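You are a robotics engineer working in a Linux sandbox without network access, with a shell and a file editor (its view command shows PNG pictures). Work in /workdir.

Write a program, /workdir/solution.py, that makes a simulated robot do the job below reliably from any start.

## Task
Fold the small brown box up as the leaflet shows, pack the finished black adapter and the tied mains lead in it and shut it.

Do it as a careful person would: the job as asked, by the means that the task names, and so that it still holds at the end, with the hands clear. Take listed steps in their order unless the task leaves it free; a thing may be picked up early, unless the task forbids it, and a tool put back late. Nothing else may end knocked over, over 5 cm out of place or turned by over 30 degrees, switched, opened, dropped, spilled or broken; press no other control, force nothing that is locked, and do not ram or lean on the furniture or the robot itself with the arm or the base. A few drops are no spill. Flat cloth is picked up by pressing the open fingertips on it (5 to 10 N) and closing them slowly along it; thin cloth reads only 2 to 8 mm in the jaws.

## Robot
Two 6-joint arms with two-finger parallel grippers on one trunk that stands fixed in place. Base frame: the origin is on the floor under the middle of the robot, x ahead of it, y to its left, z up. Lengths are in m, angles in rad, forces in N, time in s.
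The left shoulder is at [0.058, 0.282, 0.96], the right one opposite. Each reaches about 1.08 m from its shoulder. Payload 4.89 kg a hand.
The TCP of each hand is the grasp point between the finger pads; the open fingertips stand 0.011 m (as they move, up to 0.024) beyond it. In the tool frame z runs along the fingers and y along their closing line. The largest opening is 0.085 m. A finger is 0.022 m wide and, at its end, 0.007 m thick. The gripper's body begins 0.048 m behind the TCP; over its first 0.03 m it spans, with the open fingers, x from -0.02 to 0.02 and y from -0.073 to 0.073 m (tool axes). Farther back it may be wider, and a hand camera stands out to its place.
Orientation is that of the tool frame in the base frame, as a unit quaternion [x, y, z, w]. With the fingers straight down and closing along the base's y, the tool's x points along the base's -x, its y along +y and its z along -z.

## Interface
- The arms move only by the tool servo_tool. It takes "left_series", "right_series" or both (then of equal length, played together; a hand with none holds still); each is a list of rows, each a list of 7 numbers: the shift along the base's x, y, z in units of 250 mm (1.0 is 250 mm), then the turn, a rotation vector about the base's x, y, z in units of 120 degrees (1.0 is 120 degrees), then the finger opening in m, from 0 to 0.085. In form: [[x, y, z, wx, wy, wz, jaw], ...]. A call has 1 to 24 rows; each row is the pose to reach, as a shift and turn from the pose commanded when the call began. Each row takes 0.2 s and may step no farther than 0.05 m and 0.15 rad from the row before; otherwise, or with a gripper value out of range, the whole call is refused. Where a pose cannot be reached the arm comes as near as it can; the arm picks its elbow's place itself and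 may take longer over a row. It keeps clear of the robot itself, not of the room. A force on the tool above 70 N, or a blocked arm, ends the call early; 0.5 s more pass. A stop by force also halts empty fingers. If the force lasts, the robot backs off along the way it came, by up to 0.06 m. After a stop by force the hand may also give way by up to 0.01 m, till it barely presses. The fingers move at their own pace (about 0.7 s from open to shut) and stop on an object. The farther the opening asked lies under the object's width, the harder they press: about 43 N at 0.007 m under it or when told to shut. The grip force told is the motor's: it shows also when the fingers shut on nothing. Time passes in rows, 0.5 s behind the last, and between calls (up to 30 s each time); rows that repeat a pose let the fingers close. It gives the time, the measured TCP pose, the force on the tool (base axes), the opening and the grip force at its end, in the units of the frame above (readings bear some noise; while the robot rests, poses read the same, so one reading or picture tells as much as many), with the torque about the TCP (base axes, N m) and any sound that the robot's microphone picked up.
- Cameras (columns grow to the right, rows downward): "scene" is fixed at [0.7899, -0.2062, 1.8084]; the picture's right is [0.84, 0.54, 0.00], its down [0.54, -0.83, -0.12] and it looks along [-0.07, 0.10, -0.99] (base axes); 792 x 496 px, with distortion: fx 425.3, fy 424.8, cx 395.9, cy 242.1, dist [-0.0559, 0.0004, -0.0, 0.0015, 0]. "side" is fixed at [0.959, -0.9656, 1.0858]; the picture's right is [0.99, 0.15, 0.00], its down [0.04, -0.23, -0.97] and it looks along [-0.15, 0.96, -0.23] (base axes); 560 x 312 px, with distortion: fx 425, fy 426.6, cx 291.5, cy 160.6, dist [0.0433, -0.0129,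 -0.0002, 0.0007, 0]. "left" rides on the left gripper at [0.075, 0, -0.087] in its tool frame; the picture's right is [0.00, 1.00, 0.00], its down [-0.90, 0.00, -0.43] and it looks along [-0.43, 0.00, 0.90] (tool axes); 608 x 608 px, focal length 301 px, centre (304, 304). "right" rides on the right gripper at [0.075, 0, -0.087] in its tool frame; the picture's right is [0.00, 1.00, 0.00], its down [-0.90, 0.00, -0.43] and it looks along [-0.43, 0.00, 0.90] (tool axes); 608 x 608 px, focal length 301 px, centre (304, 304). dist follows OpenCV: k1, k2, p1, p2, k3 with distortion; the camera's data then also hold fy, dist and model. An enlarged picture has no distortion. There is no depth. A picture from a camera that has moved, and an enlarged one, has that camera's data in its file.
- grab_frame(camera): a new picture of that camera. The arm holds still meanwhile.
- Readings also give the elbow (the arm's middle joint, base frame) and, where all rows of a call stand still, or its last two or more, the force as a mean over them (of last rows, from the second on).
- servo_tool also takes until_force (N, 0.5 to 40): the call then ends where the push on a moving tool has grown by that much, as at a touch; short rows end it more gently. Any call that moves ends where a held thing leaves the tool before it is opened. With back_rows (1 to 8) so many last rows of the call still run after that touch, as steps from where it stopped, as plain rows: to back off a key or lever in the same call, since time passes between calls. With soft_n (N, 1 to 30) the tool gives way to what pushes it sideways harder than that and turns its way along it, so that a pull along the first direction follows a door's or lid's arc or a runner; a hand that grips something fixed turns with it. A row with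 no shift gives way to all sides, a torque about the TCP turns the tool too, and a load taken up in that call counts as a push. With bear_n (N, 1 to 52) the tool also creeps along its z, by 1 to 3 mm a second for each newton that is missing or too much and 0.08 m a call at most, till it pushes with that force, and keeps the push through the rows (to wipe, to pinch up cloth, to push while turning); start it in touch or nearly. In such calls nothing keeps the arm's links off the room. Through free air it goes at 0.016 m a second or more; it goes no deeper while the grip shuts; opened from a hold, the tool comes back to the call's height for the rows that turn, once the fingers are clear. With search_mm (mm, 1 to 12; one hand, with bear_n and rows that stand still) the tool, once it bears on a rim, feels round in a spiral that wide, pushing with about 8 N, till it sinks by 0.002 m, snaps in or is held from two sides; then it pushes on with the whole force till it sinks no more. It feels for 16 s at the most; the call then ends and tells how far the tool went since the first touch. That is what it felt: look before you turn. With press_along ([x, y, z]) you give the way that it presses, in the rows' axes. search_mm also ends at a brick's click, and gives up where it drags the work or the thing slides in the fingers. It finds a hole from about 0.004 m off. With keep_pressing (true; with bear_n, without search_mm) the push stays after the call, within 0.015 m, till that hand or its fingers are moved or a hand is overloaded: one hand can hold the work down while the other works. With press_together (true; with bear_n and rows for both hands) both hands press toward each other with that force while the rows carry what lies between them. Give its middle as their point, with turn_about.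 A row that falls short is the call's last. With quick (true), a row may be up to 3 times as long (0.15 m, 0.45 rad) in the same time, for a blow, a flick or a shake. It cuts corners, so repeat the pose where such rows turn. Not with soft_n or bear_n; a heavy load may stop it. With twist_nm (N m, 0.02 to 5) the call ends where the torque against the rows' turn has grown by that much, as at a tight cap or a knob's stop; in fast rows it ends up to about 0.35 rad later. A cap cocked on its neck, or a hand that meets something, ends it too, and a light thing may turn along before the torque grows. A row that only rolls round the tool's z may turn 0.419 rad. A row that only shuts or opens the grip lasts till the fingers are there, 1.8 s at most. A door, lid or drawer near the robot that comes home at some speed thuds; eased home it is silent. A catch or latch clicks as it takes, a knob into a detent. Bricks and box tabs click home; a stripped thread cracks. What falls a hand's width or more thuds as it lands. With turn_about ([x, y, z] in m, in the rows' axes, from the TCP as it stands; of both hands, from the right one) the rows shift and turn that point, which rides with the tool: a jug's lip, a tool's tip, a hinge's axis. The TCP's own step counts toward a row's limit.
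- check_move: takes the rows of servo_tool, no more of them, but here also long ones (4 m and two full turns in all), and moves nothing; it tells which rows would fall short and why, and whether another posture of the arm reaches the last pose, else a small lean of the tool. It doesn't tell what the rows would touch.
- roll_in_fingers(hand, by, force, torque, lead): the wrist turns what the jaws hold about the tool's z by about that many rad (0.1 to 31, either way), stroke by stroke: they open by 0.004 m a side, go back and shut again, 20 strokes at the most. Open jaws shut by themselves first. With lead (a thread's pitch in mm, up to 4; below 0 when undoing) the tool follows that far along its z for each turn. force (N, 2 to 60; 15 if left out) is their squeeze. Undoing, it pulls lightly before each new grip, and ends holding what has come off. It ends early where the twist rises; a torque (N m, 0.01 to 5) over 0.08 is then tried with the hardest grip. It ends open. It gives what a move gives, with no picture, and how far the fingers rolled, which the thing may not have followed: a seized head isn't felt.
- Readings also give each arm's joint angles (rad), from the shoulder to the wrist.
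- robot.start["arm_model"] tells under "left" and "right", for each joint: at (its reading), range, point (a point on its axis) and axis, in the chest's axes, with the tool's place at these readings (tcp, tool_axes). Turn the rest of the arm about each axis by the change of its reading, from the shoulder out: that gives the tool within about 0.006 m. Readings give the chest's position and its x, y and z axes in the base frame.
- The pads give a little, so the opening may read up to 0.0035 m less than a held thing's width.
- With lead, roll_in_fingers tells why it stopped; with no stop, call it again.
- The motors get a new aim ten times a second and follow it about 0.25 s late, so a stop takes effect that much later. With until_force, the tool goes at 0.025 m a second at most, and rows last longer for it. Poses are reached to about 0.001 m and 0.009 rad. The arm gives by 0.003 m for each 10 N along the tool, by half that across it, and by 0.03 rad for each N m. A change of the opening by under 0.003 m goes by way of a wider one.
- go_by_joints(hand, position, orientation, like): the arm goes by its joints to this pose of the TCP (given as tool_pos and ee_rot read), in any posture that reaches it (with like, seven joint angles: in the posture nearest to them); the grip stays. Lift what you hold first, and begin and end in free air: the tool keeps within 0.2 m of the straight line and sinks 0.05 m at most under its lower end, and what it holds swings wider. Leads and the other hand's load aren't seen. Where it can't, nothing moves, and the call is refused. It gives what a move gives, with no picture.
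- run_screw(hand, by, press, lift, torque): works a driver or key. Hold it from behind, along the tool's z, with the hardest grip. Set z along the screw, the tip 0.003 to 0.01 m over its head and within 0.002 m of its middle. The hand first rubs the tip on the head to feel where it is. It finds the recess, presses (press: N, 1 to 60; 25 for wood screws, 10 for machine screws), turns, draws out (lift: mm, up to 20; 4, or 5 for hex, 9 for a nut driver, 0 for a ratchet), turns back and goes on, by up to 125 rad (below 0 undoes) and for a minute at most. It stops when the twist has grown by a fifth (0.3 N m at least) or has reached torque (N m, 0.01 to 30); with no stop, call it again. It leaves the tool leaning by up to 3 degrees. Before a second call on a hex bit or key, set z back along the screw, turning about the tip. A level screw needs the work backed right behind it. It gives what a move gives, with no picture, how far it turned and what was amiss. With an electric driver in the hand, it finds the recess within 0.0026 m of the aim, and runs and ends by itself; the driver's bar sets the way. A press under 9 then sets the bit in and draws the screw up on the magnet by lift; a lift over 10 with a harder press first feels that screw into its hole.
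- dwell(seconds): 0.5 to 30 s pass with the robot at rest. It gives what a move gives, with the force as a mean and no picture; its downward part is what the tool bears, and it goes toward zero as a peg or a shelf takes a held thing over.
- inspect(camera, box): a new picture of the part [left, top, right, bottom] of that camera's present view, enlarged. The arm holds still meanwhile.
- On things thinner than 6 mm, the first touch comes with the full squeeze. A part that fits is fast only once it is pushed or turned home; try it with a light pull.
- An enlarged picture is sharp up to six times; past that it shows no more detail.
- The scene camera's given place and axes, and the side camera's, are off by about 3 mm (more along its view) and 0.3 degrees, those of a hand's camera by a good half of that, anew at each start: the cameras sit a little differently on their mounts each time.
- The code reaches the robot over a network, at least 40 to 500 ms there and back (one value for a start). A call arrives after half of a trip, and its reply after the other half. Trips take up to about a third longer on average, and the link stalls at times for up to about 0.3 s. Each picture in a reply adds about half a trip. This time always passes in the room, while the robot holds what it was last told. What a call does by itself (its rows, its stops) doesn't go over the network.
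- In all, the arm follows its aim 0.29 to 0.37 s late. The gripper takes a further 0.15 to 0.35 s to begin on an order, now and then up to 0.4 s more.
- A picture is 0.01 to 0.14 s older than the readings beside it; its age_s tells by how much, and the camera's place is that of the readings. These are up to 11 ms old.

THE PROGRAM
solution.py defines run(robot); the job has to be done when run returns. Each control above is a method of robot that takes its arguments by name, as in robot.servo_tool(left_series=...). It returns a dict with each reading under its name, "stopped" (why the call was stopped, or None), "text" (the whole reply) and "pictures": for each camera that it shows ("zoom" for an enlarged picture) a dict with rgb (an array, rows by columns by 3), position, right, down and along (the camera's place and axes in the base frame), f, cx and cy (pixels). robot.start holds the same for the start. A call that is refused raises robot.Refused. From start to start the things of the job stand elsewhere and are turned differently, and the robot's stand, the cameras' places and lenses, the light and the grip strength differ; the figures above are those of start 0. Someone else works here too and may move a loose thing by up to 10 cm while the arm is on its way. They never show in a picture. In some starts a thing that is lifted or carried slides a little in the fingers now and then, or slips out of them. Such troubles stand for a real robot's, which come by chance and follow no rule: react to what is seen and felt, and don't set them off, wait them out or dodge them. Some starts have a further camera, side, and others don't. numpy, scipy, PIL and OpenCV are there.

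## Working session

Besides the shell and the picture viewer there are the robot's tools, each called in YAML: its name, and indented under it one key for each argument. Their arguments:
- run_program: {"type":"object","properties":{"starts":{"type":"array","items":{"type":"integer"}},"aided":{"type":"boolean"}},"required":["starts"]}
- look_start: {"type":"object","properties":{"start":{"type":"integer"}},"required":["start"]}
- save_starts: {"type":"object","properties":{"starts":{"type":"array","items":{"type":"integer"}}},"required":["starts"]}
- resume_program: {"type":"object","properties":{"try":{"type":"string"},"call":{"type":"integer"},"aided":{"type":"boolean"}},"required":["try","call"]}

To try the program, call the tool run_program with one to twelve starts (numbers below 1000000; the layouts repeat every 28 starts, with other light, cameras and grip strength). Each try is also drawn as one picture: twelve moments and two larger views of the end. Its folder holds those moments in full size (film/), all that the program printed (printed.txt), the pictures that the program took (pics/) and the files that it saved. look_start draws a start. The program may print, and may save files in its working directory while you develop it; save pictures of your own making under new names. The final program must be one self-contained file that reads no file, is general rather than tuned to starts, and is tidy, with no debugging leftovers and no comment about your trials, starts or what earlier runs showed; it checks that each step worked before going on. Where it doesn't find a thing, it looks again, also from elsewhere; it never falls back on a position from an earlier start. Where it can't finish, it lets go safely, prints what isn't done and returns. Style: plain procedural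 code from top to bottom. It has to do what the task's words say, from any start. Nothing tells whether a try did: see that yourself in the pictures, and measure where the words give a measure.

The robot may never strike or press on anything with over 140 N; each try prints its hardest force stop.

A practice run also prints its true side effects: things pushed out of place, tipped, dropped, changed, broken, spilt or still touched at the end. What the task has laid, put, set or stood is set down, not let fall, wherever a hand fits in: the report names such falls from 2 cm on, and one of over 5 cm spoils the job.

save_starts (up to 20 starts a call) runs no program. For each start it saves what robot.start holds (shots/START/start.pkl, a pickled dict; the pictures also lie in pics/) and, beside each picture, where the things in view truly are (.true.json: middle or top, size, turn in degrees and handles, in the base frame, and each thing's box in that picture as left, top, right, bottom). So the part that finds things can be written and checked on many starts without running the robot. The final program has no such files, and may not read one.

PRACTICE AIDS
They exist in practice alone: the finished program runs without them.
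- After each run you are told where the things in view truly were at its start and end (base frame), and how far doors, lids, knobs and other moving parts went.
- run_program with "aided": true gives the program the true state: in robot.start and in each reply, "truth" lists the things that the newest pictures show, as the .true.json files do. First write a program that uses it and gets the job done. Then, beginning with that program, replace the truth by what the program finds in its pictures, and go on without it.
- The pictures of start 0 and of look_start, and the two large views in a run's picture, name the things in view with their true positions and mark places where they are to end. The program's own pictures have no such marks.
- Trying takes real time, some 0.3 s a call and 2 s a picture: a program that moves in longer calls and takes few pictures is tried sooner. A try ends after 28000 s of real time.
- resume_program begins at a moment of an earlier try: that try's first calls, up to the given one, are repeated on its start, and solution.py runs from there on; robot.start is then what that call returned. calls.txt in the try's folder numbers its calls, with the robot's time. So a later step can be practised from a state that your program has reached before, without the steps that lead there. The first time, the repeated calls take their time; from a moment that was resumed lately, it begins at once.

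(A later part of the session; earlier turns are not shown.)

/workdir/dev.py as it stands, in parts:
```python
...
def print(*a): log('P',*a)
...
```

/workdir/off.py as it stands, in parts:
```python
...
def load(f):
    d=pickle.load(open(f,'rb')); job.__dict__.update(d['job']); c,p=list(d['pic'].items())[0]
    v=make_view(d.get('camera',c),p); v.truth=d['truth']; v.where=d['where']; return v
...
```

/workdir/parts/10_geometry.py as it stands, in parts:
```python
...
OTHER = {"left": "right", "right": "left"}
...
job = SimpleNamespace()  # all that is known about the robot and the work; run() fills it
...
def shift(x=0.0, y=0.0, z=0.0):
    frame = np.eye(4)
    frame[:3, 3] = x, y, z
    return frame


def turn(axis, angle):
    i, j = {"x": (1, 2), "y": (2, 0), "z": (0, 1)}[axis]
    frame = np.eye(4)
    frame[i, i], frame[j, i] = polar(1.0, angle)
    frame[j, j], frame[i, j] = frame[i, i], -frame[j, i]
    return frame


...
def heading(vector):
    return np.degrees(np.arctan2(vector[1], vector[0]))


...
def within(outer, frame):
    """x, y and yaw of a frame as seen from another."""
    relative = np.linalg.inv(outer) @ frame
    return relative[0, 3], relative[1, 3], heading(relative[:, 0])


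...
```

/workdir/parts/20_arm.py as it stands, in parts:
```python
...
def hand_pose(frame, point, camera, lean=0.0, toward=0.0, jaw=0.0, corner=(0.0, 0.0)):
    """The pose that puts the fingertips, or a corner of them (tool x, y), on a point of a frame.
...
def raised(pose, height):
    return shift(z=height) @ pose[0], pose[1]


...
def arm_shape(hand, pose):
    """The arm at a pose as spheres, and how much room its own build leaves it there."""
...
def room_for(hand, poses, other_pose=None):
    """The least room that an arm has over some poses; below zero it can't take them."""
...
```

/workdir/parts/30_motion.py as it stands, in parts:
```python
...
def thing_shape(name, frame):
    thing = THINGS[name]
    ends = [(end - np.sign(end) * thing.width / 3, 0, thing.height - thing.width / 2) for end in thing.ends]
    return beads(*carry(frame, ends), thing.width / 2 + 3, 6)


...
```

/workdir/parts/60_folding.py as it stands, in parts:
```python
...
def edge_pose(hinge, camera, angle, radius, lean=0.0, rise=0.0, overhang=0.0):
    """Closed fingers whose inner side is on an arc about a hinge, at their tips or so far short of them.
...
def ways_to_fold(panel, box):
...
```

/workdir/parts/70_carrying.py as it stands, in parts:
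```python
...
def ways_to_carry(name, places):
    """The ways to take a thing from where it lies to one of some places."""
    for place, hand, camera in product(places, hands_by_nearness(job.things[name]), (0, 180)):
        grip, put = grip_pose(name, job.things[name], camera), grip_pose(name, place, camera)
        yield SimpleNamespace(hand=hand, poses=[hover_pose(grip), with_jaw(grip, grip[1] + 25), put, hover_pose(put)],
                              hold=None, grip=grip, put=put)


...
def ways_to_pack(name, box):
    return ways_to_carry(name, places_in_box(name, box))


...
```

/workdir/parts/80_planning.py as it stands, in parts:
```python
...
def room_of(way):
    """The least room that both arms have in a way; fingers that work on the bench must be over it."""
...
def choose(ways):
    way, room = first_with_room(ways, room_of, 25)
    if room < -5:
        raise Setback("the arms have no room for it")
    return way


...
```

run_program:
  starts: [8,23,3,0,16,11]
  aided: true

```text
start 8: the program ran to its end; ended at 507 s after 198 calls; force stops 0; side effects: none; picture: runs/029_start8/film.png
truly, at the start (base frame, m): small brown box middle [0.439, -0.484, 0.741], turned 32.0 degrees; finished black adapter middle [0.532, -0.769, 0.764], turned -90.0 degrees; small brown box inside top [0.438, -0.483, 0.742], turned 32.0 degrees; tied mains lead middle [0.372, -0.047, 0.754], turned 168.0 degrees; small brown box right lid wing middle [0.432, -0.276, 0.741], turned to 0.0 degrees (shut 90.0, open 0.0); white adapter cover middle [0.38, -1.012, 0.749], turned 3.0 degrees; small brown box lid flap middle [0.302, -0.264, 0.741], turned to -0.0 degrees (shut 90.0, open 0.0); white adapter cover middle [0.474, -1.018,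 0.749], turned -2.0 degrees; small brown box right back ear middle [0.488, -0.348, 0.741], turned to 0.0 degrees (shut 90.0, open 0.0); small brown box lid middle [0.346, -0.334, 0.741], turned to -0.0 degrees (shut 90.0, open 0.0); white adapter cover middle [0.568, -1.01, 0.749], turned 1.0 degrees; line lamp switch rocker middle [0.785, -0.25, 1.193], turned to 7.0 degrees (shut -7.0, open 7.0); small brown box back wall middle [0.391, -0.407, 0.741], turned to -0.0 degrees (shut 90.0, open 0.0); small brown box left front ear middle [0.389, -0.619, 0.741], turned to -0.0 degrees (shut 90.0, open 0.0); white coiled lead middle [0.331, -1.176, 0.745], turned -175.0 degrees; small brown box right side middle [0.536, -0.424, 0.741], turned to -0.0 degrees (shut 90.0, open 0.0)
truly, at the end (base frame, m): small brown box middle [0.408, -0.397, 0.741], turned -11.0 degrees; finished black adapter middle [0.532, -0.769, 0.764], turned -90.0 degrees; small brown box inside top [0.408, -0.395, 0.742], turned -11.0 degrees; tied mains lead middle [0.372, -0.047, 0.754], turned 168.0 degrees; line lamp switch rocker middle [0.785, -0.25, 1.193], turned to 7.0 degrees (shut -7.0, open 7.0); small brown box inner wall middle [0.393, -0.469, 0.801], turned to 74.1 degrees (shut 90.0, open 0.0); small brown box wall top middle [0.388, -0.493, 0.787], turned to 29.7 degrees (shut 90.0, open 0.0); small brown box lid middle [0.443, -0.223, 0.741], turned to -0.0 degrees (shut 90.0, open 0.0); small brown box right back ear middle [0.475, -0.349, 0.768], turned to 88.8 degrees (shut 90.0, open 0.0); small brown box lid flap middle [0.459, -0.143, 0.741], turned to 0.0 degrees (shut 90.0, open 0.0); small brown box right lid wing middle [0.545, -0.241, 0.741], turned to 0.1 degrees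 (shut 90.0, open 0.0); small brown box left back ear middle [0.365, -0.326, 0.768], turned to 88.3 degrees (shut 90.0, open 0.0); small brown box back wall middle [0.426, -0.308, 0.741], turned to 0.0 degrees (shut 90.0, open 0.0); small brown box right front ear middle [0.451, -0.467, 0.768], turned to 89.1 degrees (shut 90.0, open 0.0); small brown box left lid wing middle [0.342, -0.2, 0.741], turned to 0.1 degrees (shut 90.0, open 0.0); small brown box front wall middle [0.392, -0.475, 0.763], turned to 50.6 degrees (shut 90.0, open 0.0)
truly, parts that move: small brown box right lid wing turns from 90 (shut) to 0 (open) degrees: 0 at the start, 0 to 0.1 on the way, 0.1 at the end; small brown box lid flap turns from 90 (shut) to 0 (open) degrees: -0 at the start, -0 to 0.1 on the way, 0 at the end; small brown box right back ear turns from 90 (shut) to 0 (open) degrees: 0 at the start, -63.4 to 150.3 on the way, 88.8 at the end; small brown box lid turns from 90 (shut) to 0 (open) degrees: -0 at the start, -0.2 to 0.3 on the way, -0 at the end; line lamp switch rocker turns from -7 (shut) to 7 (open) degrees: 7 at the start, 7 to 7 on the way, 7 at the end; small brown box back wall turns from 90 (shut) to 0 (open) degrees: -0 at the start, -0.3 to 1.1 on the way, 0 at the end; small brown box left front ear turns from 90 (shut) to 0 (open) degrees: -0 at the start, -72.3 to 150.4 on the way, 89.6 at the end; small brown box right side turns from 90 (shut) to 0 (open) degrees: -0 at the start, -0 to 158.8 on the way, 91.5 at the end

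start 23: the program ran to its end; ended at 499 s after 193 calls; force stops 0; side effects: none; picture: runs/029_start23/film.png
truly, at the start (base frame, m): small brown box middle [0.734, -0.043, 0.741], turned 60.0 degrees; finished black adapter middle [1.004, -0.217, 0.764], turned -173.0 degrees; small brown box inside top [0.733, -0.042, 0.742], turned 60.0 degrees; tied mains lead middle [0.45, 0.175, 0.754], turned -81.0 degrees; small brown box lid flap middle [0.509, 0.086, 0.741], turned to -0.0 degrees (shut 90.0, open 0.0); small brown box right lid wing middle [0.629, 0.137, 0.741], turned to 0.0 degrees (shut 90.0, open 0.0); small brown box lid middle [0.581, 0.045, 0.741], turned to -0.0 degrees (shut 90.0, open 0.0); small brown box right back ear middle [0.713, 0.1, 0.741], turned to 0.0 degrees (shut 90.0, open 0.0); small brown box back wall middle [0.656, 0.002, 0.741], turned to -0.0 degrees (shut 90.0, open 0.0); small brown box left lid wing middle [0.526, -0.043, 0.741], turned to 0.0 degrees (shut 90.0, open 0.0); small brown box left back ear middle [0.6, -0.097, 0.741], turned to 0.0 degrees (shut 90.0, open 0.0); small brown box left side middle [0.677, -0.142, 0.741], turned to -0.0 degrees (shut 90.0, open 0.0); small brown box left front ear middle [0.754, -0.186, 0.741], turned to -0.0 degrees (shut 90.0, open 0.0); small brown box right side middle [0.791, 0.056, 0.741], turned to -0.0 degrees (shut 90.0, open 0.0); line lamp switch rocker middle [0.838, 0.343, 1.193], turned to 7.0 degrees (shut -7.0, open 7.0); leaflet middle [0.947, 0.123, 0.883], turned -45.0 degrees
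truly, at the end (base frame, m): small brown box middle [0.717, -0.071, 0.741], turned 33.0 degrees; finished black adapter middle [1.004, -0.217, 0.764], turned -173.0 degrees; small brown box inside top [0.716, -0.07, 0.742], turned 33.0 degrees; tied mains lead middle [0.45, 0.175, 0.754], turned -81.0 degrees; small brown box inner wall middle [0.757, -0.133, 0.8], turned to 75.7 degrees (shut 90.0, open 0.0); small brown box wall top middle [0.771, -0.154, 0.786], turned to 29.1 degrees (shut 90.0, open 0.0); small brown box right front ear middle [0.797, -0.091, 0.768], turned to 89.4 degrees (shut 90.0, open 0.0); small brown box front wall middle [0.761, -0.138, 0.763], turned to 49.9 degrees (shut 90.0, open 0.0); line lamp switch rocker middle [0.838, 0.343, 1.193], turned to 7.0 degrees (shut -7.0, open 7.0); small brown box left front ear middle [0.703, -0.152, 0.768], turned to 89.5 degrees (shut 90.0, open 0.0); small brown box lid flap middle [0.576, 0.146, 0.741], turned to 0.0 degrees (shut 90.0, open 0.0); small brown box right side middle [0.789, -0.025, 0.769], turned to 91.5 degrees (shut 90.0, open 0.0); small brown box lid middle [0.621, 0.077, 0.741], turned to -0.2 degrees (shut 90.0, open 0.0); small brown box right lid wing middle [0.706, 0.136, 0.741], turned to 0.0 degrees (shut 90.0, open 0.0); small brown box left lid wing middle [0.532, 0.024, 0.741], turned to 0.0 degrees (shut 90.0, open 0.0); small brown box left side middle [0.645, -0.117, 0.769], turned to 91.5 degrees (shut 90.0, open 0.0)
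truly, parts that move: small brown box lid flap turns from 90 (shut) to 0 (open) degrees: -0 at the start, -0 to -0 on the way, 0 at the end; small brown box right lid wing turns from 90 (shut) to 0 (open) degrees: 0 at the start, 0 to 0 on the way, 0 at the end; small brown box lid turns from 90 (shut) to 0 (open) degrees: -0 at the start, -0.2 to 0.1 on the way, -0.2 at the end; small brown box right back ear turns from 90 (shut) to 0 (open) degrees: 0 at the start, -72.7 to 149.8 on the way, 88.4 at the end; small brown box back wall turns from 90 (shut) to 0 (open) degrees: -0 at the start, -0.3 to 1.6 on the way, 0.2 at the end; small brown box left lid wing turns from 90 (shut) to 0 (open) degrees: 0 at the start, 0 to 0.1 on the way, 0 at the end; small brown box left back ear turns from 90 (shut) to 0 (open) degrees: 0 at the start, -67 to 149.9 on the way, 88.4 at the end; small brown box left side turns from 90 (shut) to 0 (open) degrees: -0 at the start, -0 to 159.8 on the way, 91.5 at the end

start 3: the program ran to its end; ended at 566 s after 202 calls; force stops 0; side effects: none; picture: runs/029_start3/film.png
truly, at the start (base frame, m): small brown box middle [0.724, -0.144, 0.741], turned 71.0 degrees; finished black adapter middle [0.907, -0.317, 0.764], turned -150.0 degrees; small brown box inside top [0.722, -0.143, 0.742], turned 71.0 degrees; tied mains lead middle [0.433, 0.162, 0.754], turned 87.0 degrees; small brown box left back ear middle [0.603, -0.223, 0.741], turned to 0.0 degrees (shut 90.0, open 0.0); small brown box left lid wing middle [0.52, -0.184, 0.741], turned to 0.0 degrees (shut 90.0, open 0.0); small brown box left side middle [0.687, -0.252, 0.741], turned to -0.0 degrees (shut 90.0, open 0.0); small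 brown box right lid wing middle [0.586, 0.011, 0.741], turned to 0.0 degrees (shut 90.0, open 0.0); small brown box back wall middle [0.638, -0.115, 0.741], turned to -0.0 degrees (shut 90.0, open 0.0); small brown box lid middle [0.556, -0.088, 0.741], turned to -0.0 degrees (shut 90.0, open 0.0); small brown box right back ear middle [0.675, -0.008, 0.741], turned to 0.0 degrees (shut 90.0, open 0.0); leaflet middle [0.83, 0.104, 0.883], turned -41.0 degrees; small brown box left front ear middle [0.772, -0.28, 0.741], turned to -0.0 degrees (shut 90.0, open 0.0); small brown box lid flap middle [0.478, -0.061, 0.741], turned to -0.0 degrees (shut 90.0, open 0.0); small brown box front wall middle [0.809, -0.173, 0.741], turned to -0.0 degrees (shut 90.0, open 0.0); small brown box right side middle [0.76, -0.036, 0.741], turned to -0.0 degrees (shut 90.0, open 0.0)
truly, at the end (base frame, m): small brown box middle [0.673, -0.158, 0.741], turned 32.0 degrees; finished black adapter middle [0.965, -0.252, 0.764], turned -150.0 degrees; small brown box inside top [0.672, -0.157, 0.742], turned 32.0 degrees; tied mains lead middle [0.433, 0.162, 0.754], turned 87.0 degrees; small brown box inner wall middle [0.712, -0.22, 0.799], turned to 77.4 degrees (shut 90.0, open 0.0); small brown box wall top middle [0.726, -0.242, 0.786], turned to 30.1 degrees (shut 90.0, open 0.0); small brown box right front ear middle [0.752, -0.179, 0.768], turned to 89.4 degrees (shut 90.0, open 0.0); small brown box front wall middle [0.716, -0.226, 0.762], turned to 49.7 degrees (shut 90.0, open 0.0); small brown box right side middle [0.745, -0.112, 0.769], turned to 91.5 degrees (shut 90.0, open 0.0); small brown box lid flap middle [0.534, 0.061, 0.741], turned to 0.1 degrees (shut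 90.0, open 0.0); small brown box left front ear middle [0.658, -0.239, 0.768], turned to 89.2 degrees (shut 90.0, open 0.0); small brown box lid middle [0.578, -0.009, 0.741], turned to -0.0 degrees (shut 90.0, open 0.0); small brown box right lid wing middle [0.664, 0.049, 0.741], turned to 0.2 degrees (shut 90.0, open 0.0); small brown box left lid wing middle [0.489, -0.061, 0.741], turned to 0.1 degrees (shut 90.0, open 0.0); small brown box right back ear middle [0.688, -0.077, 0.768], turned to 88.6 degrees (shut 90.0, open 0.0); leaflet middle [0.83, 0.104, 0.883], turned -41.0 degrees
truly, parts that move: small brown box left back ear turns from 90 (shut) to 0 (open) degrees: 0 at the start, -72 to 149.9 on the way, 88.4 at the end; small brown box left lid wing turns from 90 (shut) to 0 (open) degrees: 0 at the start, 0 to 0.2 on the way, 0.1 at the end; small brown box left side turns from 90 (shut) to 0 (open) degrees: -0 at the start, -0 to 161.2 on the way, 91.5 at the end; small brown box right lid wing turns from 90 (shut) to 0 (open) degrees: 0 at the start, 0 to 0.2 on the way, 0.2 at the end; small brown box back wall turns from 90 (shut) to 0 (open) degrees: -0 at the start, -0.7 to 1.9 on the way, 0 at the end; small brown box lid turns from 90 (shut) to 0 (open) degrees: -0 at the start, -0.3 to 1.3 on the way, -0 at the end; small brown box right back ear turns from 90 (shut) to 0 (open) degrees: 0 at the start, -69.6 to 150.1 on the way, 88.6 at the end; small brown box left front ear turns from 90 (shut) to 0 (open) degrees: -0 at the start, -71.9 to 149.9 on the way, 89.2 at the end

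start 0: the program ran to its end; ended at 350 s after 130 calls; force stops 0; side effects: none; picture: runs/029_start0/film.png
truly, at the start (base frame, m): small brown box middle [0.701, -0.053, 0.741], turned -113.0 degrees; finished black adapter middle [1.051, -0.259, 0.764], turned 167.0 degrees; small brown box inside top [0.702, -0.054, 0.742], turned -113.0 degrees; tied mains lead middle [0.632, 0.242, 0.754], turned 117.0 degrees; line lamp switch rocker middle [0.873, 0.307, 1.193], turned to 7.0 degrees (shut -7.0, open 7.0); small brown box left front ear middle [0.664, 0.086, 0.741], turned to -0.0 degrees (shut 90.0, open 0.0); leaflet middle [0.93, 0.113, 0.883], turned -44.0 degrees; small brown box left side middle [0.746, 0.052, 0.741], turned to -0.0 degrees (shut 90.0, open 0.0); small brown box left back ear middle [0.828, 0.016, 0.741], turned to 0.0 degrees (shut 90.0, open 0.0); small brown box right back ear middle [0.739, -0.193, 0.741], turned to 0.0 degrees (shut 90.0, open 0.0); small brown box inner wall middle [0.563, 0.006, 0.741], turned to -0.0 degrees (shut 90.0, open 0.0); small brown box wall top middle [0.59, -0.006, 0.741], turned to -0.0 degrees (shut 90.0, open 0.0); small brown box front wall middle [0.618, -0.018, 0.741], turned to -0.0 degrees (shut 90.0, open 0.0); small brown box right lid wing middle [0.826, -0.219, 0.741], turned to 0.0 degrees (shut 90.0, open 0.0); small brown box right side middle [0.656, -0.158, 0.741], turned to -0.0 degrees (shut 90.0, open 0.0); small brown box right front ear middle [0.575, -0.123, 0.741], turned to -0.0 degrees (shut 90.0, open 0.0)
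truly, at the end (base frame, m): small brown box middle [0.702, -0.058, 0.741], turned -114.0 degrees; finished black adapter middle [1.051, -0.259, 0.764], turned 167.0 degrees; small brown box inside top [0.703, -0.058, 0.742], turned -114.0 degrees; tied mains lead middle [0.632, 0.242, 0.754], turned 117.0 degrees; small brown box back wall middle [0.784, -0.094, 0.741], turned to 0.1 degrees (shut 90.0, open 0.0); small brown box right back ear middle [0.734, -0.133, 0.768], turned to 89.2 degrees (shut 90.0, open 0.0); small brown box left back ear middle [0.779, -0.031, 0.768], turned to 89.3 degrees (shut 90.0, open 0.0); small brown box inner wall middle [0.632, -0.027, 0.802], turned to 72.3 degrees (shut 90.0, open 0.0); small brown box lid middle [0.863, -0.129, 0.741], turned to -0.1 degrees (shut 90.0, open 0.0); small brown box right side middle [0.667, -0.135, 0.769], turned to 91.5 degrees (shut 90.0, open 0.0); small brown box wall top middle [0.611, -0.017, 0.786], turned to 28.3 degrees (shut 90.0, open 0.0); small brown box left side middle [0.737, 0.02, 0.769], turned to 91.4 degrees (shut 90.0, open 0.0); small brown box front wall middle [0.628, -0.025, 0.762], turned to 48.9 degrees (shut 90.0, open 0.0); small brown box right lid wing middle [0.824, -0.225, 0.741], turned to 0.0 degrees (shut 90.0, open 0.0); small brown box left front ear middle [0.67, 0.018, 0.768], turned to 89.4 degrees (shut 90.0, open 0.0); small brown box right front ear middle [0.624, -0.084, 0.768], turned to 89.0 degrees (shut 90.0, open 0.0)
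truly, parts that move: line lamp switch rocker turns from -7 (shut) to 7 (open) degrees: 7 at the start, 7 to 7 on the way, 7 at the end; small brown box left front ear turns from 90 (shut) to 0 (open) degrees: -0 at the start, -59.7 to 150.1 on the way, 89.4 at the end; small brown box left side turns from 90 (shut) to 0 (open) degrees: -0 at the start, -0 to 157.7 on the way, 91.4 at the end; small brown box left back ear turns from 90 (shut) to 0 (open) degrees: 0 at the start, -59.6 to 150.2 on the way, 89.3 at the end; small brown box right back ear turns from 90 (shut) to 0 (open) degrees: 0 at the start, -63.8 to 150.2 on the way, 89.2 at the end; small brown box inner wall turns from 90 (shut) to 0 (open) degrees: -0 at the start, -0 to 134.3 on the way, 72.3 at the end; small brown box wall top turns from 90 (shut) to 0 (open) degrees: -0 at the start, -0.7 to 53.7 on the way, 28.3 at the end; small brown box front wall turns from 90 (shut) to 0 (open) degrees: -0 at the start, -1.9 to 90.5 on the way, 48.9 at the end

start 16: the program ran to its end; ended at 675 s after 242 calls; force stops 0; side effects: none; picture: runs/029_start16/film.png
truly, at the start (base frame, m): small brown box middle [0.734, -0.032, 0.741], turned 28.0 degrees; finished black adapter middle [0.97, -0.352, 0.764], turned -34.0 degrees; small brown box inside top [0.734, -0.031, 0.742], turned 28.0 degrees; tied mains lead middle [0.578, 0.23, 0.755], turned 1.0 degrees; line lamp switch rocker middle [0.873, 0.307, 1.193], turned to 7.0 degrees (shut -7.0, open 7.0); small brown box left front ear middle [0.676, -0.164, 0.741], turned to -0.0 degrees (shut 90.0, open 0.0); small brown box lid flap middle [0.612, 0.196, 0.741], turned to -0.0 degrees (shut 90.0, open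 0.0); small brown box right lid wing middle [0.741, 0.175, 0.741], turned to 0.0 degrees (shut 90.0, open 0.0); small brown box lid middle [0.651, 0.124, 0.741], turned to 0.0 degrees (shut 90.0, open 0.0); small brown box inner wall middle [0.805, -0.165, 0.741], turned to -0.0 degrees (shut 90.0, open 0.0); small brown box wall top middle [0.791, -0.139, 0.741], turned to -0.0 degrees (shut 90.0, open 0.0); small brown box front wall middle [0.777, -0.112, 0.741], turned to -0.0 degrees (shut 90.0, open 0.0); small brown box right back ear middle [0.793, 0.1, 0.741], turned to 0.0 degrees (shut 90.0, open 0.0); small brown box left side middle [0.634, -0.086, 0.741], turned to -0.0 degrees (shut 90.0, open 0.0); small brown box left lid wing middle [0.558, 0.078, 0.741], turned to 0.0 degrees (shut 90.0, open 0.0); small brown box back wall middle [0.692, 0.047, 0.741], turned to -0.0 degrees (shut 90.0, open 0.0)
truly, at the end (base frame, m): small brown box middle [0.717, -0.068, 0.741], turned 33.0 degrees; finished black adapter middle [0.97, -0.352, 0.764], turned -34.0 degrees; small brown box inside top [0.716, -0.067, 0.742], turned 33.0 degrees; tied mains lead middle [0.485, 0.227, 0.754], turned 45.0 degrees; small brown box lid flap middle [0.601, 0.111, 0.824], turned to 75.3 degrees (shut 90.0, open 0.0); small brown box right lid wing middle [0.697, 0.111, 0.792], turned to 95.7 degrees (shut 90.0, open 0.0); small brown box left lid wing middle [0.561, 0.023, 0.792], turned to 92.3 degrees (shut 90.0, open 0.0); small brown box lid middle [0.625, 0.074, 0.772], turned to 27.1 degrees (shut 90.0, open 0.0); small brown box wall top middle [0.75, -0.119, 0.797], turned to 88.4 degrees (shut 90.0, open 0.0); line lamp switch rocker middle [0.873, 0.307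, 1.193], turned to 7.0 degrees (shut -7.0, open 7.0); small brown box right back ear middle [0.732, 0.013, 0.768], turned to 89.6 degrees (shut 90.0, open 0.0); small brown box front wall middle [0.751, -0.121, 0.769], turned to 89.5 degrees (shut 90.0, open 0.0); small brown box inner wall middle [0.748, -0.116, 0.77], turned to 90.8 degrees (shut 90.0, open 0.0); small brown box right front ear middle [0.797, -0.088, 0.768], turned to 89.6 degrees (shut 90.0, open 0.0); small brown box left back ear middle [0.637, -0.048, 0.768], turned to 89.3 degrees (shut 90.0, open 0.0); small brown box left front ear middle [0.703, -0.149, 0.768], turned to 89.6 degrees (shut 90.0, open 0.0)
truly, parts that move: line lamp switch rocker turns from -7 (shut) to 7 (open) degrees: 7 at the start, 7 to 7 on the way, 7 at the end; small brown box left front ear turns from 90 (shut) to 0 (open) degrees: -0 at the start, -72.8 to 150.6 on the way, 89.6 at the end; small brown box lid flap turns from 90 (shut) to 0 (open) degrees: -0 at the start, -0 to 126.9 on the way, 75.3 at the end; small brown box right lid wing turns from 90 (shut) to 0 (open) degrees: 0 at the start, 0 to 160.1 on the way, 95.7 at the end; small brown box lid turns from 90 (shut) to 0 (open) degrees: 0 at the start, -0.1 to 84.6 on the way, 27.1 at the end; small brown box inner wall turns from 90 (shut) to 0 (open) degrees: -0 at the start, -0 to 105 on the way, 90.8 at the end; small brown box wall top turns from 90 (shut) to 0 (open) degrees: -0 at the start, -0 to 102.4 on the way, 88.4 at the end; small brown box front wall turns from 90 (shut) to 0 (open) degrees: -0 at the start, -0 to 90.4 on the way, 89.5 at the end

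start 11: the program ran to its end; ended at 131 s after 64 calls; force stops 0; side effects: adapter box is still touched; adapter box left side is still touched; picture: runs/029_start11/film.png
truly, at the start (base frame, m): small brown box middle [0.474, -0.402, 0.741], turned 3.0 degrees; finished black adapter middle [0.531, -0.71, 0.764], turned 81.0 degrees; small brown box inside top [0.474, -0.401, 0.742], turned 3.0 degrees; tied mains lead middle [0.556, -0.047, 0.754], turned 12.0 degrees; small brown box lid flap middle [0.462, -0.143, 0.741], turned to -0.0 degrees (shut 90.0, open 0.0); small brown box right lid wing middle [0.569, -0.218, 0.741], turned to 0.0 degrees (shut 90.0, open 0.0); small brown box left side middle [0.36, -0.407, 0.741], turned to -0.0 degrees (shut 90.0, open 0.0); small brown box left front ear middle [0.364, -0.496, 0.741], turned to -0.0 degrees (shut 90.0, open 0.0); small brown box front wall middle [0.478, -0.492, 0.741], turned to -0.0 degrees (shut 90.0, open 0.0); small brown box wall top middle [0.479, -0.522, 0.741], turned to -0.0 degrees (shut 90.0, open 0.0); small brown box lid middle [0.466, -0.225, 0.741], turned to -0.0 degrees (shut 90.0, open 0.0); small brown box left back ear middle [0.356, -0.318, 0.741], turned to 0.0 degrees (shut 90.0, open 0.0); small brown box inner wall middle [0.481, -0.552, 0.741], turned to -0.0 degrees (shut 90.0, open 0.0); small brown box back wall middle [0.47, -0.312, 0.741], turned to -0.0 degrees (shut 90.0, open 0.0); small brown box right side middle [0.588, -0.397, 0.741], turned to -0.0 degrees (shut 90.0, open 0.0); small brown box right front ear middle [0.592, -0.486, 0.741], turned to -0.0 degrees (shut 90.0, open 0.0)
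truly, at the end (base frame, m): small brown box middle [0.471, -0.342, 0.741], turned 0.0 degrees; finished black adapter middle [0.531, -0.71, 0.764], turned 81.0 degrees; small brown box inside top [0.471, -0.341, 0.742], turned 0.0 degrees; tied mains lead middle [0.58, -0.005, 0.754], turned 0.0 degrees; small brown box front wall middle [0.471, -0.432, 0.741], turned to 0.0 degrees (shut 90.0, open 0.0); small brown box left side middle [0.36, -0.342, 0.754], turned to 28.5 degrees (shut 90.0, open 0.0); small brown box wall top middle [0.47, -0.462, 0.741], turned to -0.0 degrees (shut 90.0, open 0.0); small brown box left back ear middle [0.36, -0.253, 0.754], turned to 0.2 degrees (shut 90.0, open 0.0); small brown box inner wall middle [0.47, -0.492, 0.741], turned to -0.0 degrees (shut 90.0, open 0.0); small brown box right side middle [0.554, -0.342, 0.769], turned to 95.5 degrees (shut 90.0, open 0.0); small brown box right front ear middle [0.573, -0.424, 0.77], turned to -39.8 degrees (shut 90.0, open 0.0); small brown box left front ear middle [0.36, -0.431, 0.754], turned to 0.0 degrees (shut 90.0, open 0.0); small brown box back wall middle [0.471, -0.252, 0.741], turned to -0.0 degrees (shut 90.0, open 0.0); small brown box left lid wing middle [0.368, -0.162, 0.741], turned to 0.0 degrees (shut 90.0, open 0.0); small brown box right back ear middle [0.573, -0.26, 0.77], turned to -39.8 degrees (shut 90.0, open 0.0); small brown box lid middle [0.471, -0.165, 0.741], turned to -0.0 degrees (shut 90.0, open 0.0)
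truly, parts that move: small brown box lid flap turns from 90 (shut) to 0 (open) degrees: -0 at the start, -0 to -0 on the way, 0 at the end; small brown box right lid wing turns from 90 (shut) to 0 (open) degrees: 0 at the start, 0 to 0 on the way, 0 at the end; small brown box left side turns from 90 (shut) to 0 (open) degrees: -0 at the start, -0 to 30.7 on the way, 28.5 at the end; small brown box left front ear turns from 90 (shut) to 0 (open) degrees: -0 at the start, -0 to -0 on the way, 0 at the end; small brown box front wall turns from 90 (shut) to 0 (open) degrees: -0 at the start, -0 to -0 on the way, 0 at the end; small brown box wall top turns from 90 (shut) to 0 (open) degrees: -0 at the start, -0 to -0 on the way, -0 at the end; small brown box lid turns from 90 (shut) to 0 (open) degrees: -0 at the start, -0.1 to -0 on the way, -0 at the end; small brown box left back ear turns from 90 (shut) to 0 (open) degrees: 0 at the start, 0 to 0.2 on the way, 0.2 at the end
```

```bash
cd /workdir && ./sm.sh 029 200
```

```text
19:22:29
== 029_start0
.. RS94; LS94; LS91; RS91; LS91; RS92; FW46;
P Trouble as I tried to roll the front wall over the ears: the tabs did not click into the floor
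   ! 129 349 f>let_go  r [ 1.4 78.3 35. ] F[-0.6 0.1 0. ] j0.0  right hand out of reach, approached as far as the arm can: row 4 (row 4: joint 3 at its end (1 is at the shoulder); short by 0.006 m and
   ! 130 350 look_from>travel  l [ -0.9 -61. 149.5] F[-0.2 0. -0.7] j0.0 r [ 2.3 76.8 59.1] F[ 1.2 -0.2 -0.1] j0.0  right hand out of reach, approached as far as the arm can: row 1 (row 1: joint 3 at 
P Stopped: an arm fell short of its aim. Not done: roll the front wall over the ears, raise the back wall, lay the lid back, fold up the left wing, fold up the right wing, fold up the flap, stand the
== 029_start11
.. RS96; Cl+[-1 -0 -0] T lead left [132 392 -3]. B slid to [170 90 -0].
   ! 63 130 fold_up>scoop  l [-144.6 39.9 15.9] F[-4.3 0.3 -0.1] j0.1 LS=27 left hand out of reach, approached as far as the arm can: row 5 (row 5: the arm would meet the other arm; short by 0.004 m a
P Trouble as I tried to fold up the left side: an arm fell short of its aim
   ! 64 131 f>let_go  l [-144.5 40.3 19.1] F[-0.4 -0.3 -2.3] j0.1 LS=28 left hand out of reach, approached as far as the arm can: row 1 (row 1: the arm would meet the other arm; short by 0.01 m and 0.
P Stopped: an arm fell short of its aim. Not done: fold up the left side, turn in the left front ear, turn in the right front ear, turn in the left back ear, turn in the right back ear, raise the fron
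== 029_start16
.. Cl+[-1 2 -1] T lead left [-90 348 17]. LS96; B slid to [170 90 -12]. RS95; LS91; RS91; LS91; RS92; FW50; <click, click> FW90; BW33; BW1; e1.6 LW92; RW96; FL75; BW=2(24) LID=27(1);
P Trouble as I tried to pack the adapter: the arms have no room for it
 BW=2(24) LID=27(2)
P Trouble as I tried to pack the adapter: the arms have no room for it
 BW=2(24) LID=27(2)
P Trouble as I tried to pack the adapter: the arms have no room for it
 BW=2(24) LID=27(2)
P Trouble as I tried to pack the adapter: the arms have no room for it
 BW=2(24) LID=27(2)
P Stopped: could not pack the adapter. Not done: pack the adapter, pack the lead, shut the lid.
== 029_start23
.. Cl+[-0 1 0] LS95; B slid to [170 30 -12]. RS96; LS92; RS92; LS91; RS92; FW49 IW=16(6);
P Trouble as I tried to roll the front wall over the ears: the tabs did not click into the floor
 a0.81 FW=50(60) WT=28(6) IW=76(6)
P Trouble as I tried to roll the front wall over the ears: the tabs did not click into the floor
 FW=50(59) WT=28(6) IW=76(7)
P Trouble as I tried to roll the front wall over the ears: the tabs did not click into the floor
 FW=49(59) WT=29(6) IW=76(7)
P Trouble as I tried to roll the front wall over the ears: the tabs did not click into the floor
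 a0.82 FW=50(60) WT=29(6) IW=76(6)
P Stopped: could not roll the front wall over the ears. Not done: roll the front wall over the ears, raise the back wall, lay the lid back, fold up the left wing, fold up the right wing, fold up the f
== 029_start3
.. Ca+[-7 3 -6]
P Trouble as I tried to fold up the left side: the fingers met something on their way down to the adapter
 LS0 LS96; RS95; LS92; RS92; LS92; RS91; B slid to [170 0 -12]. FW50 IW=18(8);
P Trouble as I tried to roll the front wall over the ears: the tabs did not click into the floor
 e1.5 FW=49(60) WT=28(-0) IW=77(12)
P Trouble as I tried to roll the front wall over the ears: the tabs did not click into the floor
 e1.6 FW=50(60) WT=29(-0) IW=77(12)
P Trouble as I tried to roll the front wall over the ears: the tabs did not click into the floor
 FW=49(60) WT=30(-0) IW=77(12)
P Trouble as I tried to roll the front wall over the ears: the tabs did not click into the floor
 e1.4 FW=50(60) WT=30(-0) IW=77(12)
P Stopped: could not roll the front wall over the ears. Not done: roll the front wall over the ears, raise the back wall, lay the lid back, fold up the left wing, fold up the right wing, fold up the f
== 029_start8
.. Cl+[0 1 0] LS96; RS94; LS92; RS91; B slid to [160 90 -12]. LS89; RS92; FW48 IW=16(6);
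P Trouble as I tried to roll the front wall over the ears: the tabs did not click into the floor
 a0.70 FW=49(97) WT=28(-0) IW=74(-0)
P Trouble as I tried to roll the front wall over the ears: the tabs did not click into the floor
 a0.71 FW=51(97) WT=29(-0) IW=74(-0)
P Trouble as I tried to roll the front wall over the ears: the tabs did not click into the floor
 a0.69 FW=46(97) WT=29(-0) IW=74(-0)
P Trouble as I tried to roll the front wall over the ears: the tabs did not click into the floor
 a0.69 FW=51(97) WT=30(-0) IW=74(-0)
P Stopped: could not roll the front wall over the ears. Not done: roll the front wall over the ears, raise the back wall, lay the lid back, fold up the left wing, fold up the right wing, fold up the f
```

```bash
cd /workdir && for s in 16 23; do echo == $s; awk '/turn in the right back ear/{f=1} f&&/scoop|raise_front|roll_front|^S/{print} /did not click|D.*roll the/{exit}' runs/029_start$s/log.txt | cut -c1-130; done; echo; awk '/D.*fold up the flap/{f=1} f{print} /D.*stand the lid/{exit}' runs/029_start16/log.txt | grep stand_lid | cut -c1-150; awk '/D.*fold up the flap/{f=1} f{print} /D.*stand the lid/{exit}' runs/028_start17/log.txt | grep stand_lid| cut -c1-150; tail -9 runs/029_start11/log.txt | cut -c1-150 | head -6
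```

```text
== 16
   . 123 340 raise_front_wall>take_places  l [ 0.2 42.5 3.5] F[-0.8 -1.5 12.9] j0.0  
   . 124 342 raise_front_wall>scoop  r [ -1.6 -199.5 4.3] F[-0.2 -0.3 0.3] j0.0  
   . 125 344 raise_front_wall>scoop  r [ -0.2 -188.2 0.6] F[ 0.8 -4.5 0.6] j0.0  
   . 126 346 raise_front_wall>scoop  r [ 0.6 -162.2 41.9] F[ 1.2 -1.8 0.7] j0.0 WT=19 IW=38 
   . 127 348 raise_front_wall>scoop  r [ 0. -190.3 0.7] F[-0.1 -0.2 0. ] j0.0 WT=6 IW=15 
   . 128 351 raise_front_wall>scoop  r [ 1.6 -155.9 29.7] F[-1.2 -0.9 1. ] j0.0 FW=10 WT=13 IW=26 
   . 129 354 f>raise_front_wall  r [ 1.7 -70.4 40.6] F[-0.9 -1.8 -0.6] j0.0 FW=90 WT=6 IW=15 
   . 130 359 f>raise_front_wall   
   . 131 361 f>raise_front_wall  r [ 1.7 -190.2 37.1] F[-0.3 -0.1 -0.7] j0.0 FW=50 
S  0.97 [-0.4 -0.1 0.1] FW=50(54) IW=15(12)
   . 137 377 roll_front_wall>take_places  l [-3.2 44.5 3.8] F[-3.1 0.1 13.8] j0.1  
   . 138 378 f>roll_front_wall  r [ 1.6 -166.6 59.8] F[-0.1 -0. -0.1] j50.0  
   . 139 382 f>roll_front_wall  r [ 0.5 -50.5 70.7] F[ 0.4 -0.6 0.7] j50.0 FW=90 WT=12 IW=25 
   . 140 387 f>roll_front_wall  r [ 1.2 -49.5 9.7] F[ 1.1 -1.3 3.6] j26.5 WT=102 IW=53 
   . 141 389 f>roll_front_wall  r [ 1.2 -59.6 10.6] F[ 2.2 -1.2 3.9] j6.7 WT=75 IW=105 
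   . 142 391 f>roll_front_wall  r [ 2.1 -59.2 4.5] F[-0.1 -0.9 0.5] j6.9 WT=84 IW=96 
   . 143 393 f>roll_front_wall  r [ 1.9 -60.5 77.4] F[0.1 0.3 0. ] j19.6 IW=95 
   . 144 396 f>roll_front_wall  r [ 1.4 -59.9 77.3] F[ 0.3 -0.2 0. ] j0.0  
   ! 145 399 f>roll_front_wall  r [ 1.5 -60.2 57.2] F[-2.5 1. 9.9] j0.0 WT=88 IW=91 heard: click, click
   . 146 400 f>roll_front_wall  r [ 0.1 -60.9 78. ] F[-0.4 -0.3 -0.2] j0.0  
S  0.95 [-0.8 -0.5 -0.1] FW=90(89) WT=88(95) IW=91(89)
== 23
   . 112 314 raise_front_wall>take_places  l [ 0.6 45.9 3.9] F[-4.3 3.2 15.7] j0.1  
   . 113 316 raise_front_wall>scoop  r [ -0.4 -196.6 6.7] F[ 0.4 -0.4 0.7] j0.0  
   . 114 318 raise_front_wall>scoop  r [ -0.3 -189.5 0. ] F[-0. -3.5 3.7] j0.0  
   . 115 319 raise_front_wall>scoop  r [ -0.3 -188.9 0. ] F[ 1.2 -7.3 3.1] j0.0  
   . 116 321 raise_front_wall>scoop  r [ -0.1 -162.1 35.3] F[-0.5 -0.5 0.1] j0.0 FW=10 WT=9 IW=31 
   . 117 323 raise_front_wall>scoop  r [ 0.8 -192.2 -0.3] F[-0.8 -0.8 2.5] j0.0 FW=0 WT=1 IW=16 
   . 118 326 raise_front_wall>scoop  r [ -0. -156.9 28.1] F[-0.5 -0.9 -0.1] j0.0 FW=11 WT=8 IW=29 
   . 119 328 f>raise_front_wall  r [ 0.9 -71.6 36.9] F[-0.5 -1.7 0.1] j0.0 FW=90 WT=1 IW=16 
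   . 120 334 f>raise_front_wall   
   . 121 336 f>raise_front_wall  r [ -0.5 -192.7 37. ] F[ 0.1 0.1 -0.5] j0.0 FW=49 
S  0.94 [-0.6 0.5 -0.1] FW=49(54) IW=16(6)
   . 127 351 roll_front_wall>take_places  l [ 1.1 43.8 3.8] F[-1.6 0.9 12.4] j0.0  
   . 128 353 f>roll_front_wall  r [ -0.7 -169.8 57.9] F[-0. 0.9 -0.2] j49.9  
   . 129 355 f>roll_front_wall  r [ -1.2 -51.8 69.3] F[-0.5 -2.3 1.1] j49.9 FW=90 WT=9 IW=29 
   ! 130 360 f>roll_front_wall  r [ -0.4 -50. 13.6] F[-0.3 1. -0.6] j26.4 WT=17 IW=138 BW=2 stopped in row 20 (right hand): the he
   . 131 361 f>roll_front_wall  r [ 0.3 -50.4 9.8] F[-0.4 1.4 0.1] j26.4 BW=0 
   . 132 364 f>roll_front_wall  r [ -0.1 -60.1 9.6] F[ 0.7 0.1 -0.2] j6.3 WT=54 IW=125 
   . 133 366 f>roll_front_wall  r [ 0.7 -60.6 6.7] F[ 0.2 -0.1 1.5] j6.6  
   . 134 368 f>roll_front_wall  r [ 0.4 -61.2 76.5] F[-0.1 0.9 -0.3] j19.8 FW=52 WT=28 IW=76 
   . 135 369 f>roll_front_wall  r [ 0.4 -61.1 76.7] F[-0. 0.1 0.8] j0.1  
   . 136 372 f>roll_front_wall  r [ 0.1 -60.9 58. ] F[-3.6 -2.3 10.7] j0.1 FW=50 WT=30 IW=89 
   . 137 373 f>roll_front_wall  r [ 0.3 -60.8 79.9] F[ 0.5 -0.2 0.2] j0.1 WT=28 IW=76 

   . 220 615 stand_lid_up>take_places  r [ 1.4 -0.7 4.7] F[-2.3 1.2 12.7] j0.0  
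   . 221 616 f>stand_lid_up  l [ -1.3 239.8 34.5] F[-0.4 0.4 0. ] j39.9  
   . 222 618 f>stand_lid_up  l [ -1.3 240.8 33.8] F[-0.6 0.7 -0.1] j2.2  
   . 223 621 f>stand_lid_up  l [ -1.5 159.7 154.5] F[2.2 1.3 1.8] j1.8 BW=45 LID=6 FL=74 
   . 224 624 f>stand_lid_up  l [ -1.2 137.4 187.4] F[-0.4 -0.5 0.1] j24.9 BW=7 LID=-0 
   . 225 629 f>stand_lid_up  l [ 0.4 164. 121.9] F[0.3 0.8 1.6] j0.2 BW=22 LID=40 FL=79 
   . 226 631 f>stand_lid_up  l [ -1.4 74.7 129.8] F[-1.2 3.1 4.9] j0.2 LB=121 RB=113 LID=85 FL=76 
   . 227 634 f>stand_lid_up  l [ 0.5 302.5 55.8] F[ 0. -0.1 0.1] j0.2 LB=89 RB=90 BW=2 LID=27 
   . 213 588 stand_lid_up>take_places  r [-0.2 -0.1 4.8] F[-4.5 -0.4 15. ] j0.1  
   . 214 589 f>stand_lid_up  l [ 0.2 242.1 36. ] F[-0.3 -0.7 -0.3] j40.4  
   . 215 591 f>stand_lid_up  l [ 1.1 242. 36.2] F[-0.3 0.2 -0.5] j3.1 FL=74 
   . 216 594 f>stand_lid_up  l [ 0.1 160.5 156.2] F[-2.1 2.1 1.6] j1.9 BW=42 LID=7 FL=75 
   . 217 596 f>stand_lid_up  l [ 0.5 138.6 188.7] F[ 0.2 0.7 -0.1] j24.9 BW=7 LID=1 FL=73 
   . 218 602 f>stand_lid_up  l [ 1.3 161.6 122.3] F[ 0.1 -0.1 0.4] j0.3 BW=52 LID=5 
   . 219 604 f>stand_lid_up  l [ 1.9 72.1 127. ] F[ 0.9 0.1 -0.4] j0.3 BW=85 LID=8 
   . 220 607 f>stand_lid_up  l [ 1.3 306.1 55.1] F[-0.4 -0.4 -0.3] j0.3 BW=27 LID=2 
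   . 58 122 fold_up>scoop  l [-159.9 40.5 5.3] F[-0.2 0.5 -0.5] j0.1  
   . 59 124 fold_up>scoop  l [-152.4 40.6 0. ] F[-0.9 -0.3 0.8] j0.1  
   . 60 125 fold_up>scoop  l [-152.3 40.6 -0.1] F[-8.1 2.3 2. ] j0.1  
   . 61 127 fold_up>scoop  l [-144.1 40.1 28.7] F[-7.9 2.6 2.6] j0.1 LS=31 
   . 62 128 fold_up>scoop  l [-156.7 40.2 -0.4] F[-1.5 0.6 -0.5] j0.1 LS=9 
   ! 63 130 fold_up>scoop  l [-144.6 39.9 15.9] F[-4.3 0.3 -0.1] j0.1 LS=27 left hand out of reach, approached as far as the arm can: row 5 (row 5: th
```

```bash
cd /workdir && grep "would meet" runs/029_start11/log.txt | cut -c100-300; cat > t4.py <<'E'
from off import *
fs=sorted(glob.glob('runs/029_start11/p0*.pkl')); load(fs[-1])
w=choose(ways_to_fold('left side',job.box)); print(w.hand,w.camera,room_of(w),[round(room_of(x)) for x in ways_to_fold('left side',job.box)])
o=arm_shape(OTHER[w.hand],w.hold)[0]
for a,l in((0,0),(18,5),(25,8),(32,10),(55,10),(100,0),(160,0)):
    s=arm_shape(w.hand,edge_pose(w.hinge,w.camera,a,54,l,overhang=6.5))[0]
    D=cdist(s[:,:3],o[:,:3])-s[:,3:]-o[:,3]; print(a,l,D.min().round(1),np.unravel_index(D.argmin(),D.shape),[D[a:b].min().round() for a,b in((0,8),(8,18),(18,22),(22,32),(32,37),(37,40),(40,46),(46,54))])
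fs=sorted(glob.glob('runs/029_start16/p2*.pkl')); load(fs[-1])
fr=job.things['adapter']; print(within(job.bench,fr),fr[:3,3],job.shoulder)
print([(w.hand,round(room_of(w))) for w in ways_to_carry('adapter',[fr])],[(w.hand,round(room_of(w))) for w in ways_to_pack('adapter',job.box)])
hand='right';name='adapter';frame=fr
line = shift(*frame[:3, 3]) @ turn("z", heading(job.shoulder[hand] - frame[:3, 3]))
shape = thing_shape(name, np.linalg.inv(line) @ frame); behind = (shape[:, 0] - shape[:, 3]).min(); print(behind,within(line,frame))
for lean in (25,35,45,52,60): print(lean,[round(room_for(hand,[hand_pose(line,(behind-45,0,17),c,lean,jaw=25)])) for c in(90,165,195,270,0)])
for lean in (0,10,20,30): print(lean,[round(room_for(hand,[raised(hand_pose(line,(0,0,14),180,lean,jaw=58),h)])) for h in(0,100)])
E
python3 t4.py
```

```text
 approached as far as the arm can: row 5 (row 5: the arm would meet the other arm; short by 0.004 m and 0.035 rad)
roached as far as the arm can: row 1 (row 1: the arm would meet the other arm; short by 0.01 m and 0.0 rad)
left 180 16.999999999999943 [-35, -35, 17, 14, -43, -43, 17, 6]
0 0 44.1 (np.int64(36), np.int64(7)) [np.float64(555.0), np.float64(333.0), np.float64(322.0), np.float64(168.0), np.float64(44.0), np.float64(45.0), np.float64(63.0), np.float64(92.0)]
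18 5 33.3 (np.int64(37), np.int64(7)) [np.float64(559.0), np.float64(343.0), np.float64(333.0), np.float64(156.0), np.float64(35.0), np.float64(33.0), np.float64(40.0), np.float64(99.0)]
25 8 26.1 (np.int64(37), np.int64(7)) [np.float64(561.0), np.float64(347.0), np.float64(337.0), np.float64(148.0), np.float64(29.0), np.float64(26.0), np.float64(28.0), np.float64(102.0)]
32 10 21.2 (np.int64(40), np.int64(10)) [np.float64(562.0), np.float64(349.0), np.float64(340.0), np.float64(145.0), np.float64(26.0), np.float64(23.0), np.float64(21.0), np.float64(102.0)]
55 10 29.2 (np.int64(40), np.int64(11)) [np.float64(559.0), np.float64(353.0), np.float64(342.0), np.float64(159.0), np.float64(42.0), np.float64(35.0), np.float64(29.0), np.float64(97.0)]
100 0 78.8 (np.int64(48), np.int64(48)) [np.float64(544.0), np.float64(338.0), np.float64(326.0), np.float64(225.0), np.float64(100.0), np.float64(99.0), np.float64(91.0), np.float64(79.0)]
160 0 45.2 (np.int64(48), np.int64(48)) [np.float64(538.0), np.float64(313.0), np.float64(301.0), np.float64(248.0), np.float64(129.0), np.float64(115.0), np.float64(61.0), np.float64(45.0)]
(np.float64(147.49999999999994), np.float64(-352.5), np.float64(14.999999999999998)) [ 978.6 -344.5  740.4] {'left': array([ 60.2, 420. , 959.9]), 'right': array([  60.2, -420. ,  959.9])}
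[('right', -17), ('right', -17), ('left', -289), ('left', -289)] [('right', -17), ('right', -17), ('left', -289), ('left', -289), ('right', -17), ('right', -17), ('left', -289), ('left', -289)]
-50.59636596324299 (np.float64(0.0), np.float64(0.0), np.float64(-124.6997899280194))
25 [5, -2, 5, 5, 5]
35 [36, -1, 36, 36, 36]
45 [57, 1, 41, 57, 57]
52 [65, 3, 39, 65, 65]
60 [67, 6, 36, 67, 67]
0 [-5, -17]
10 [2, 2]
20 [2, 2]
30 [1, 1]
```

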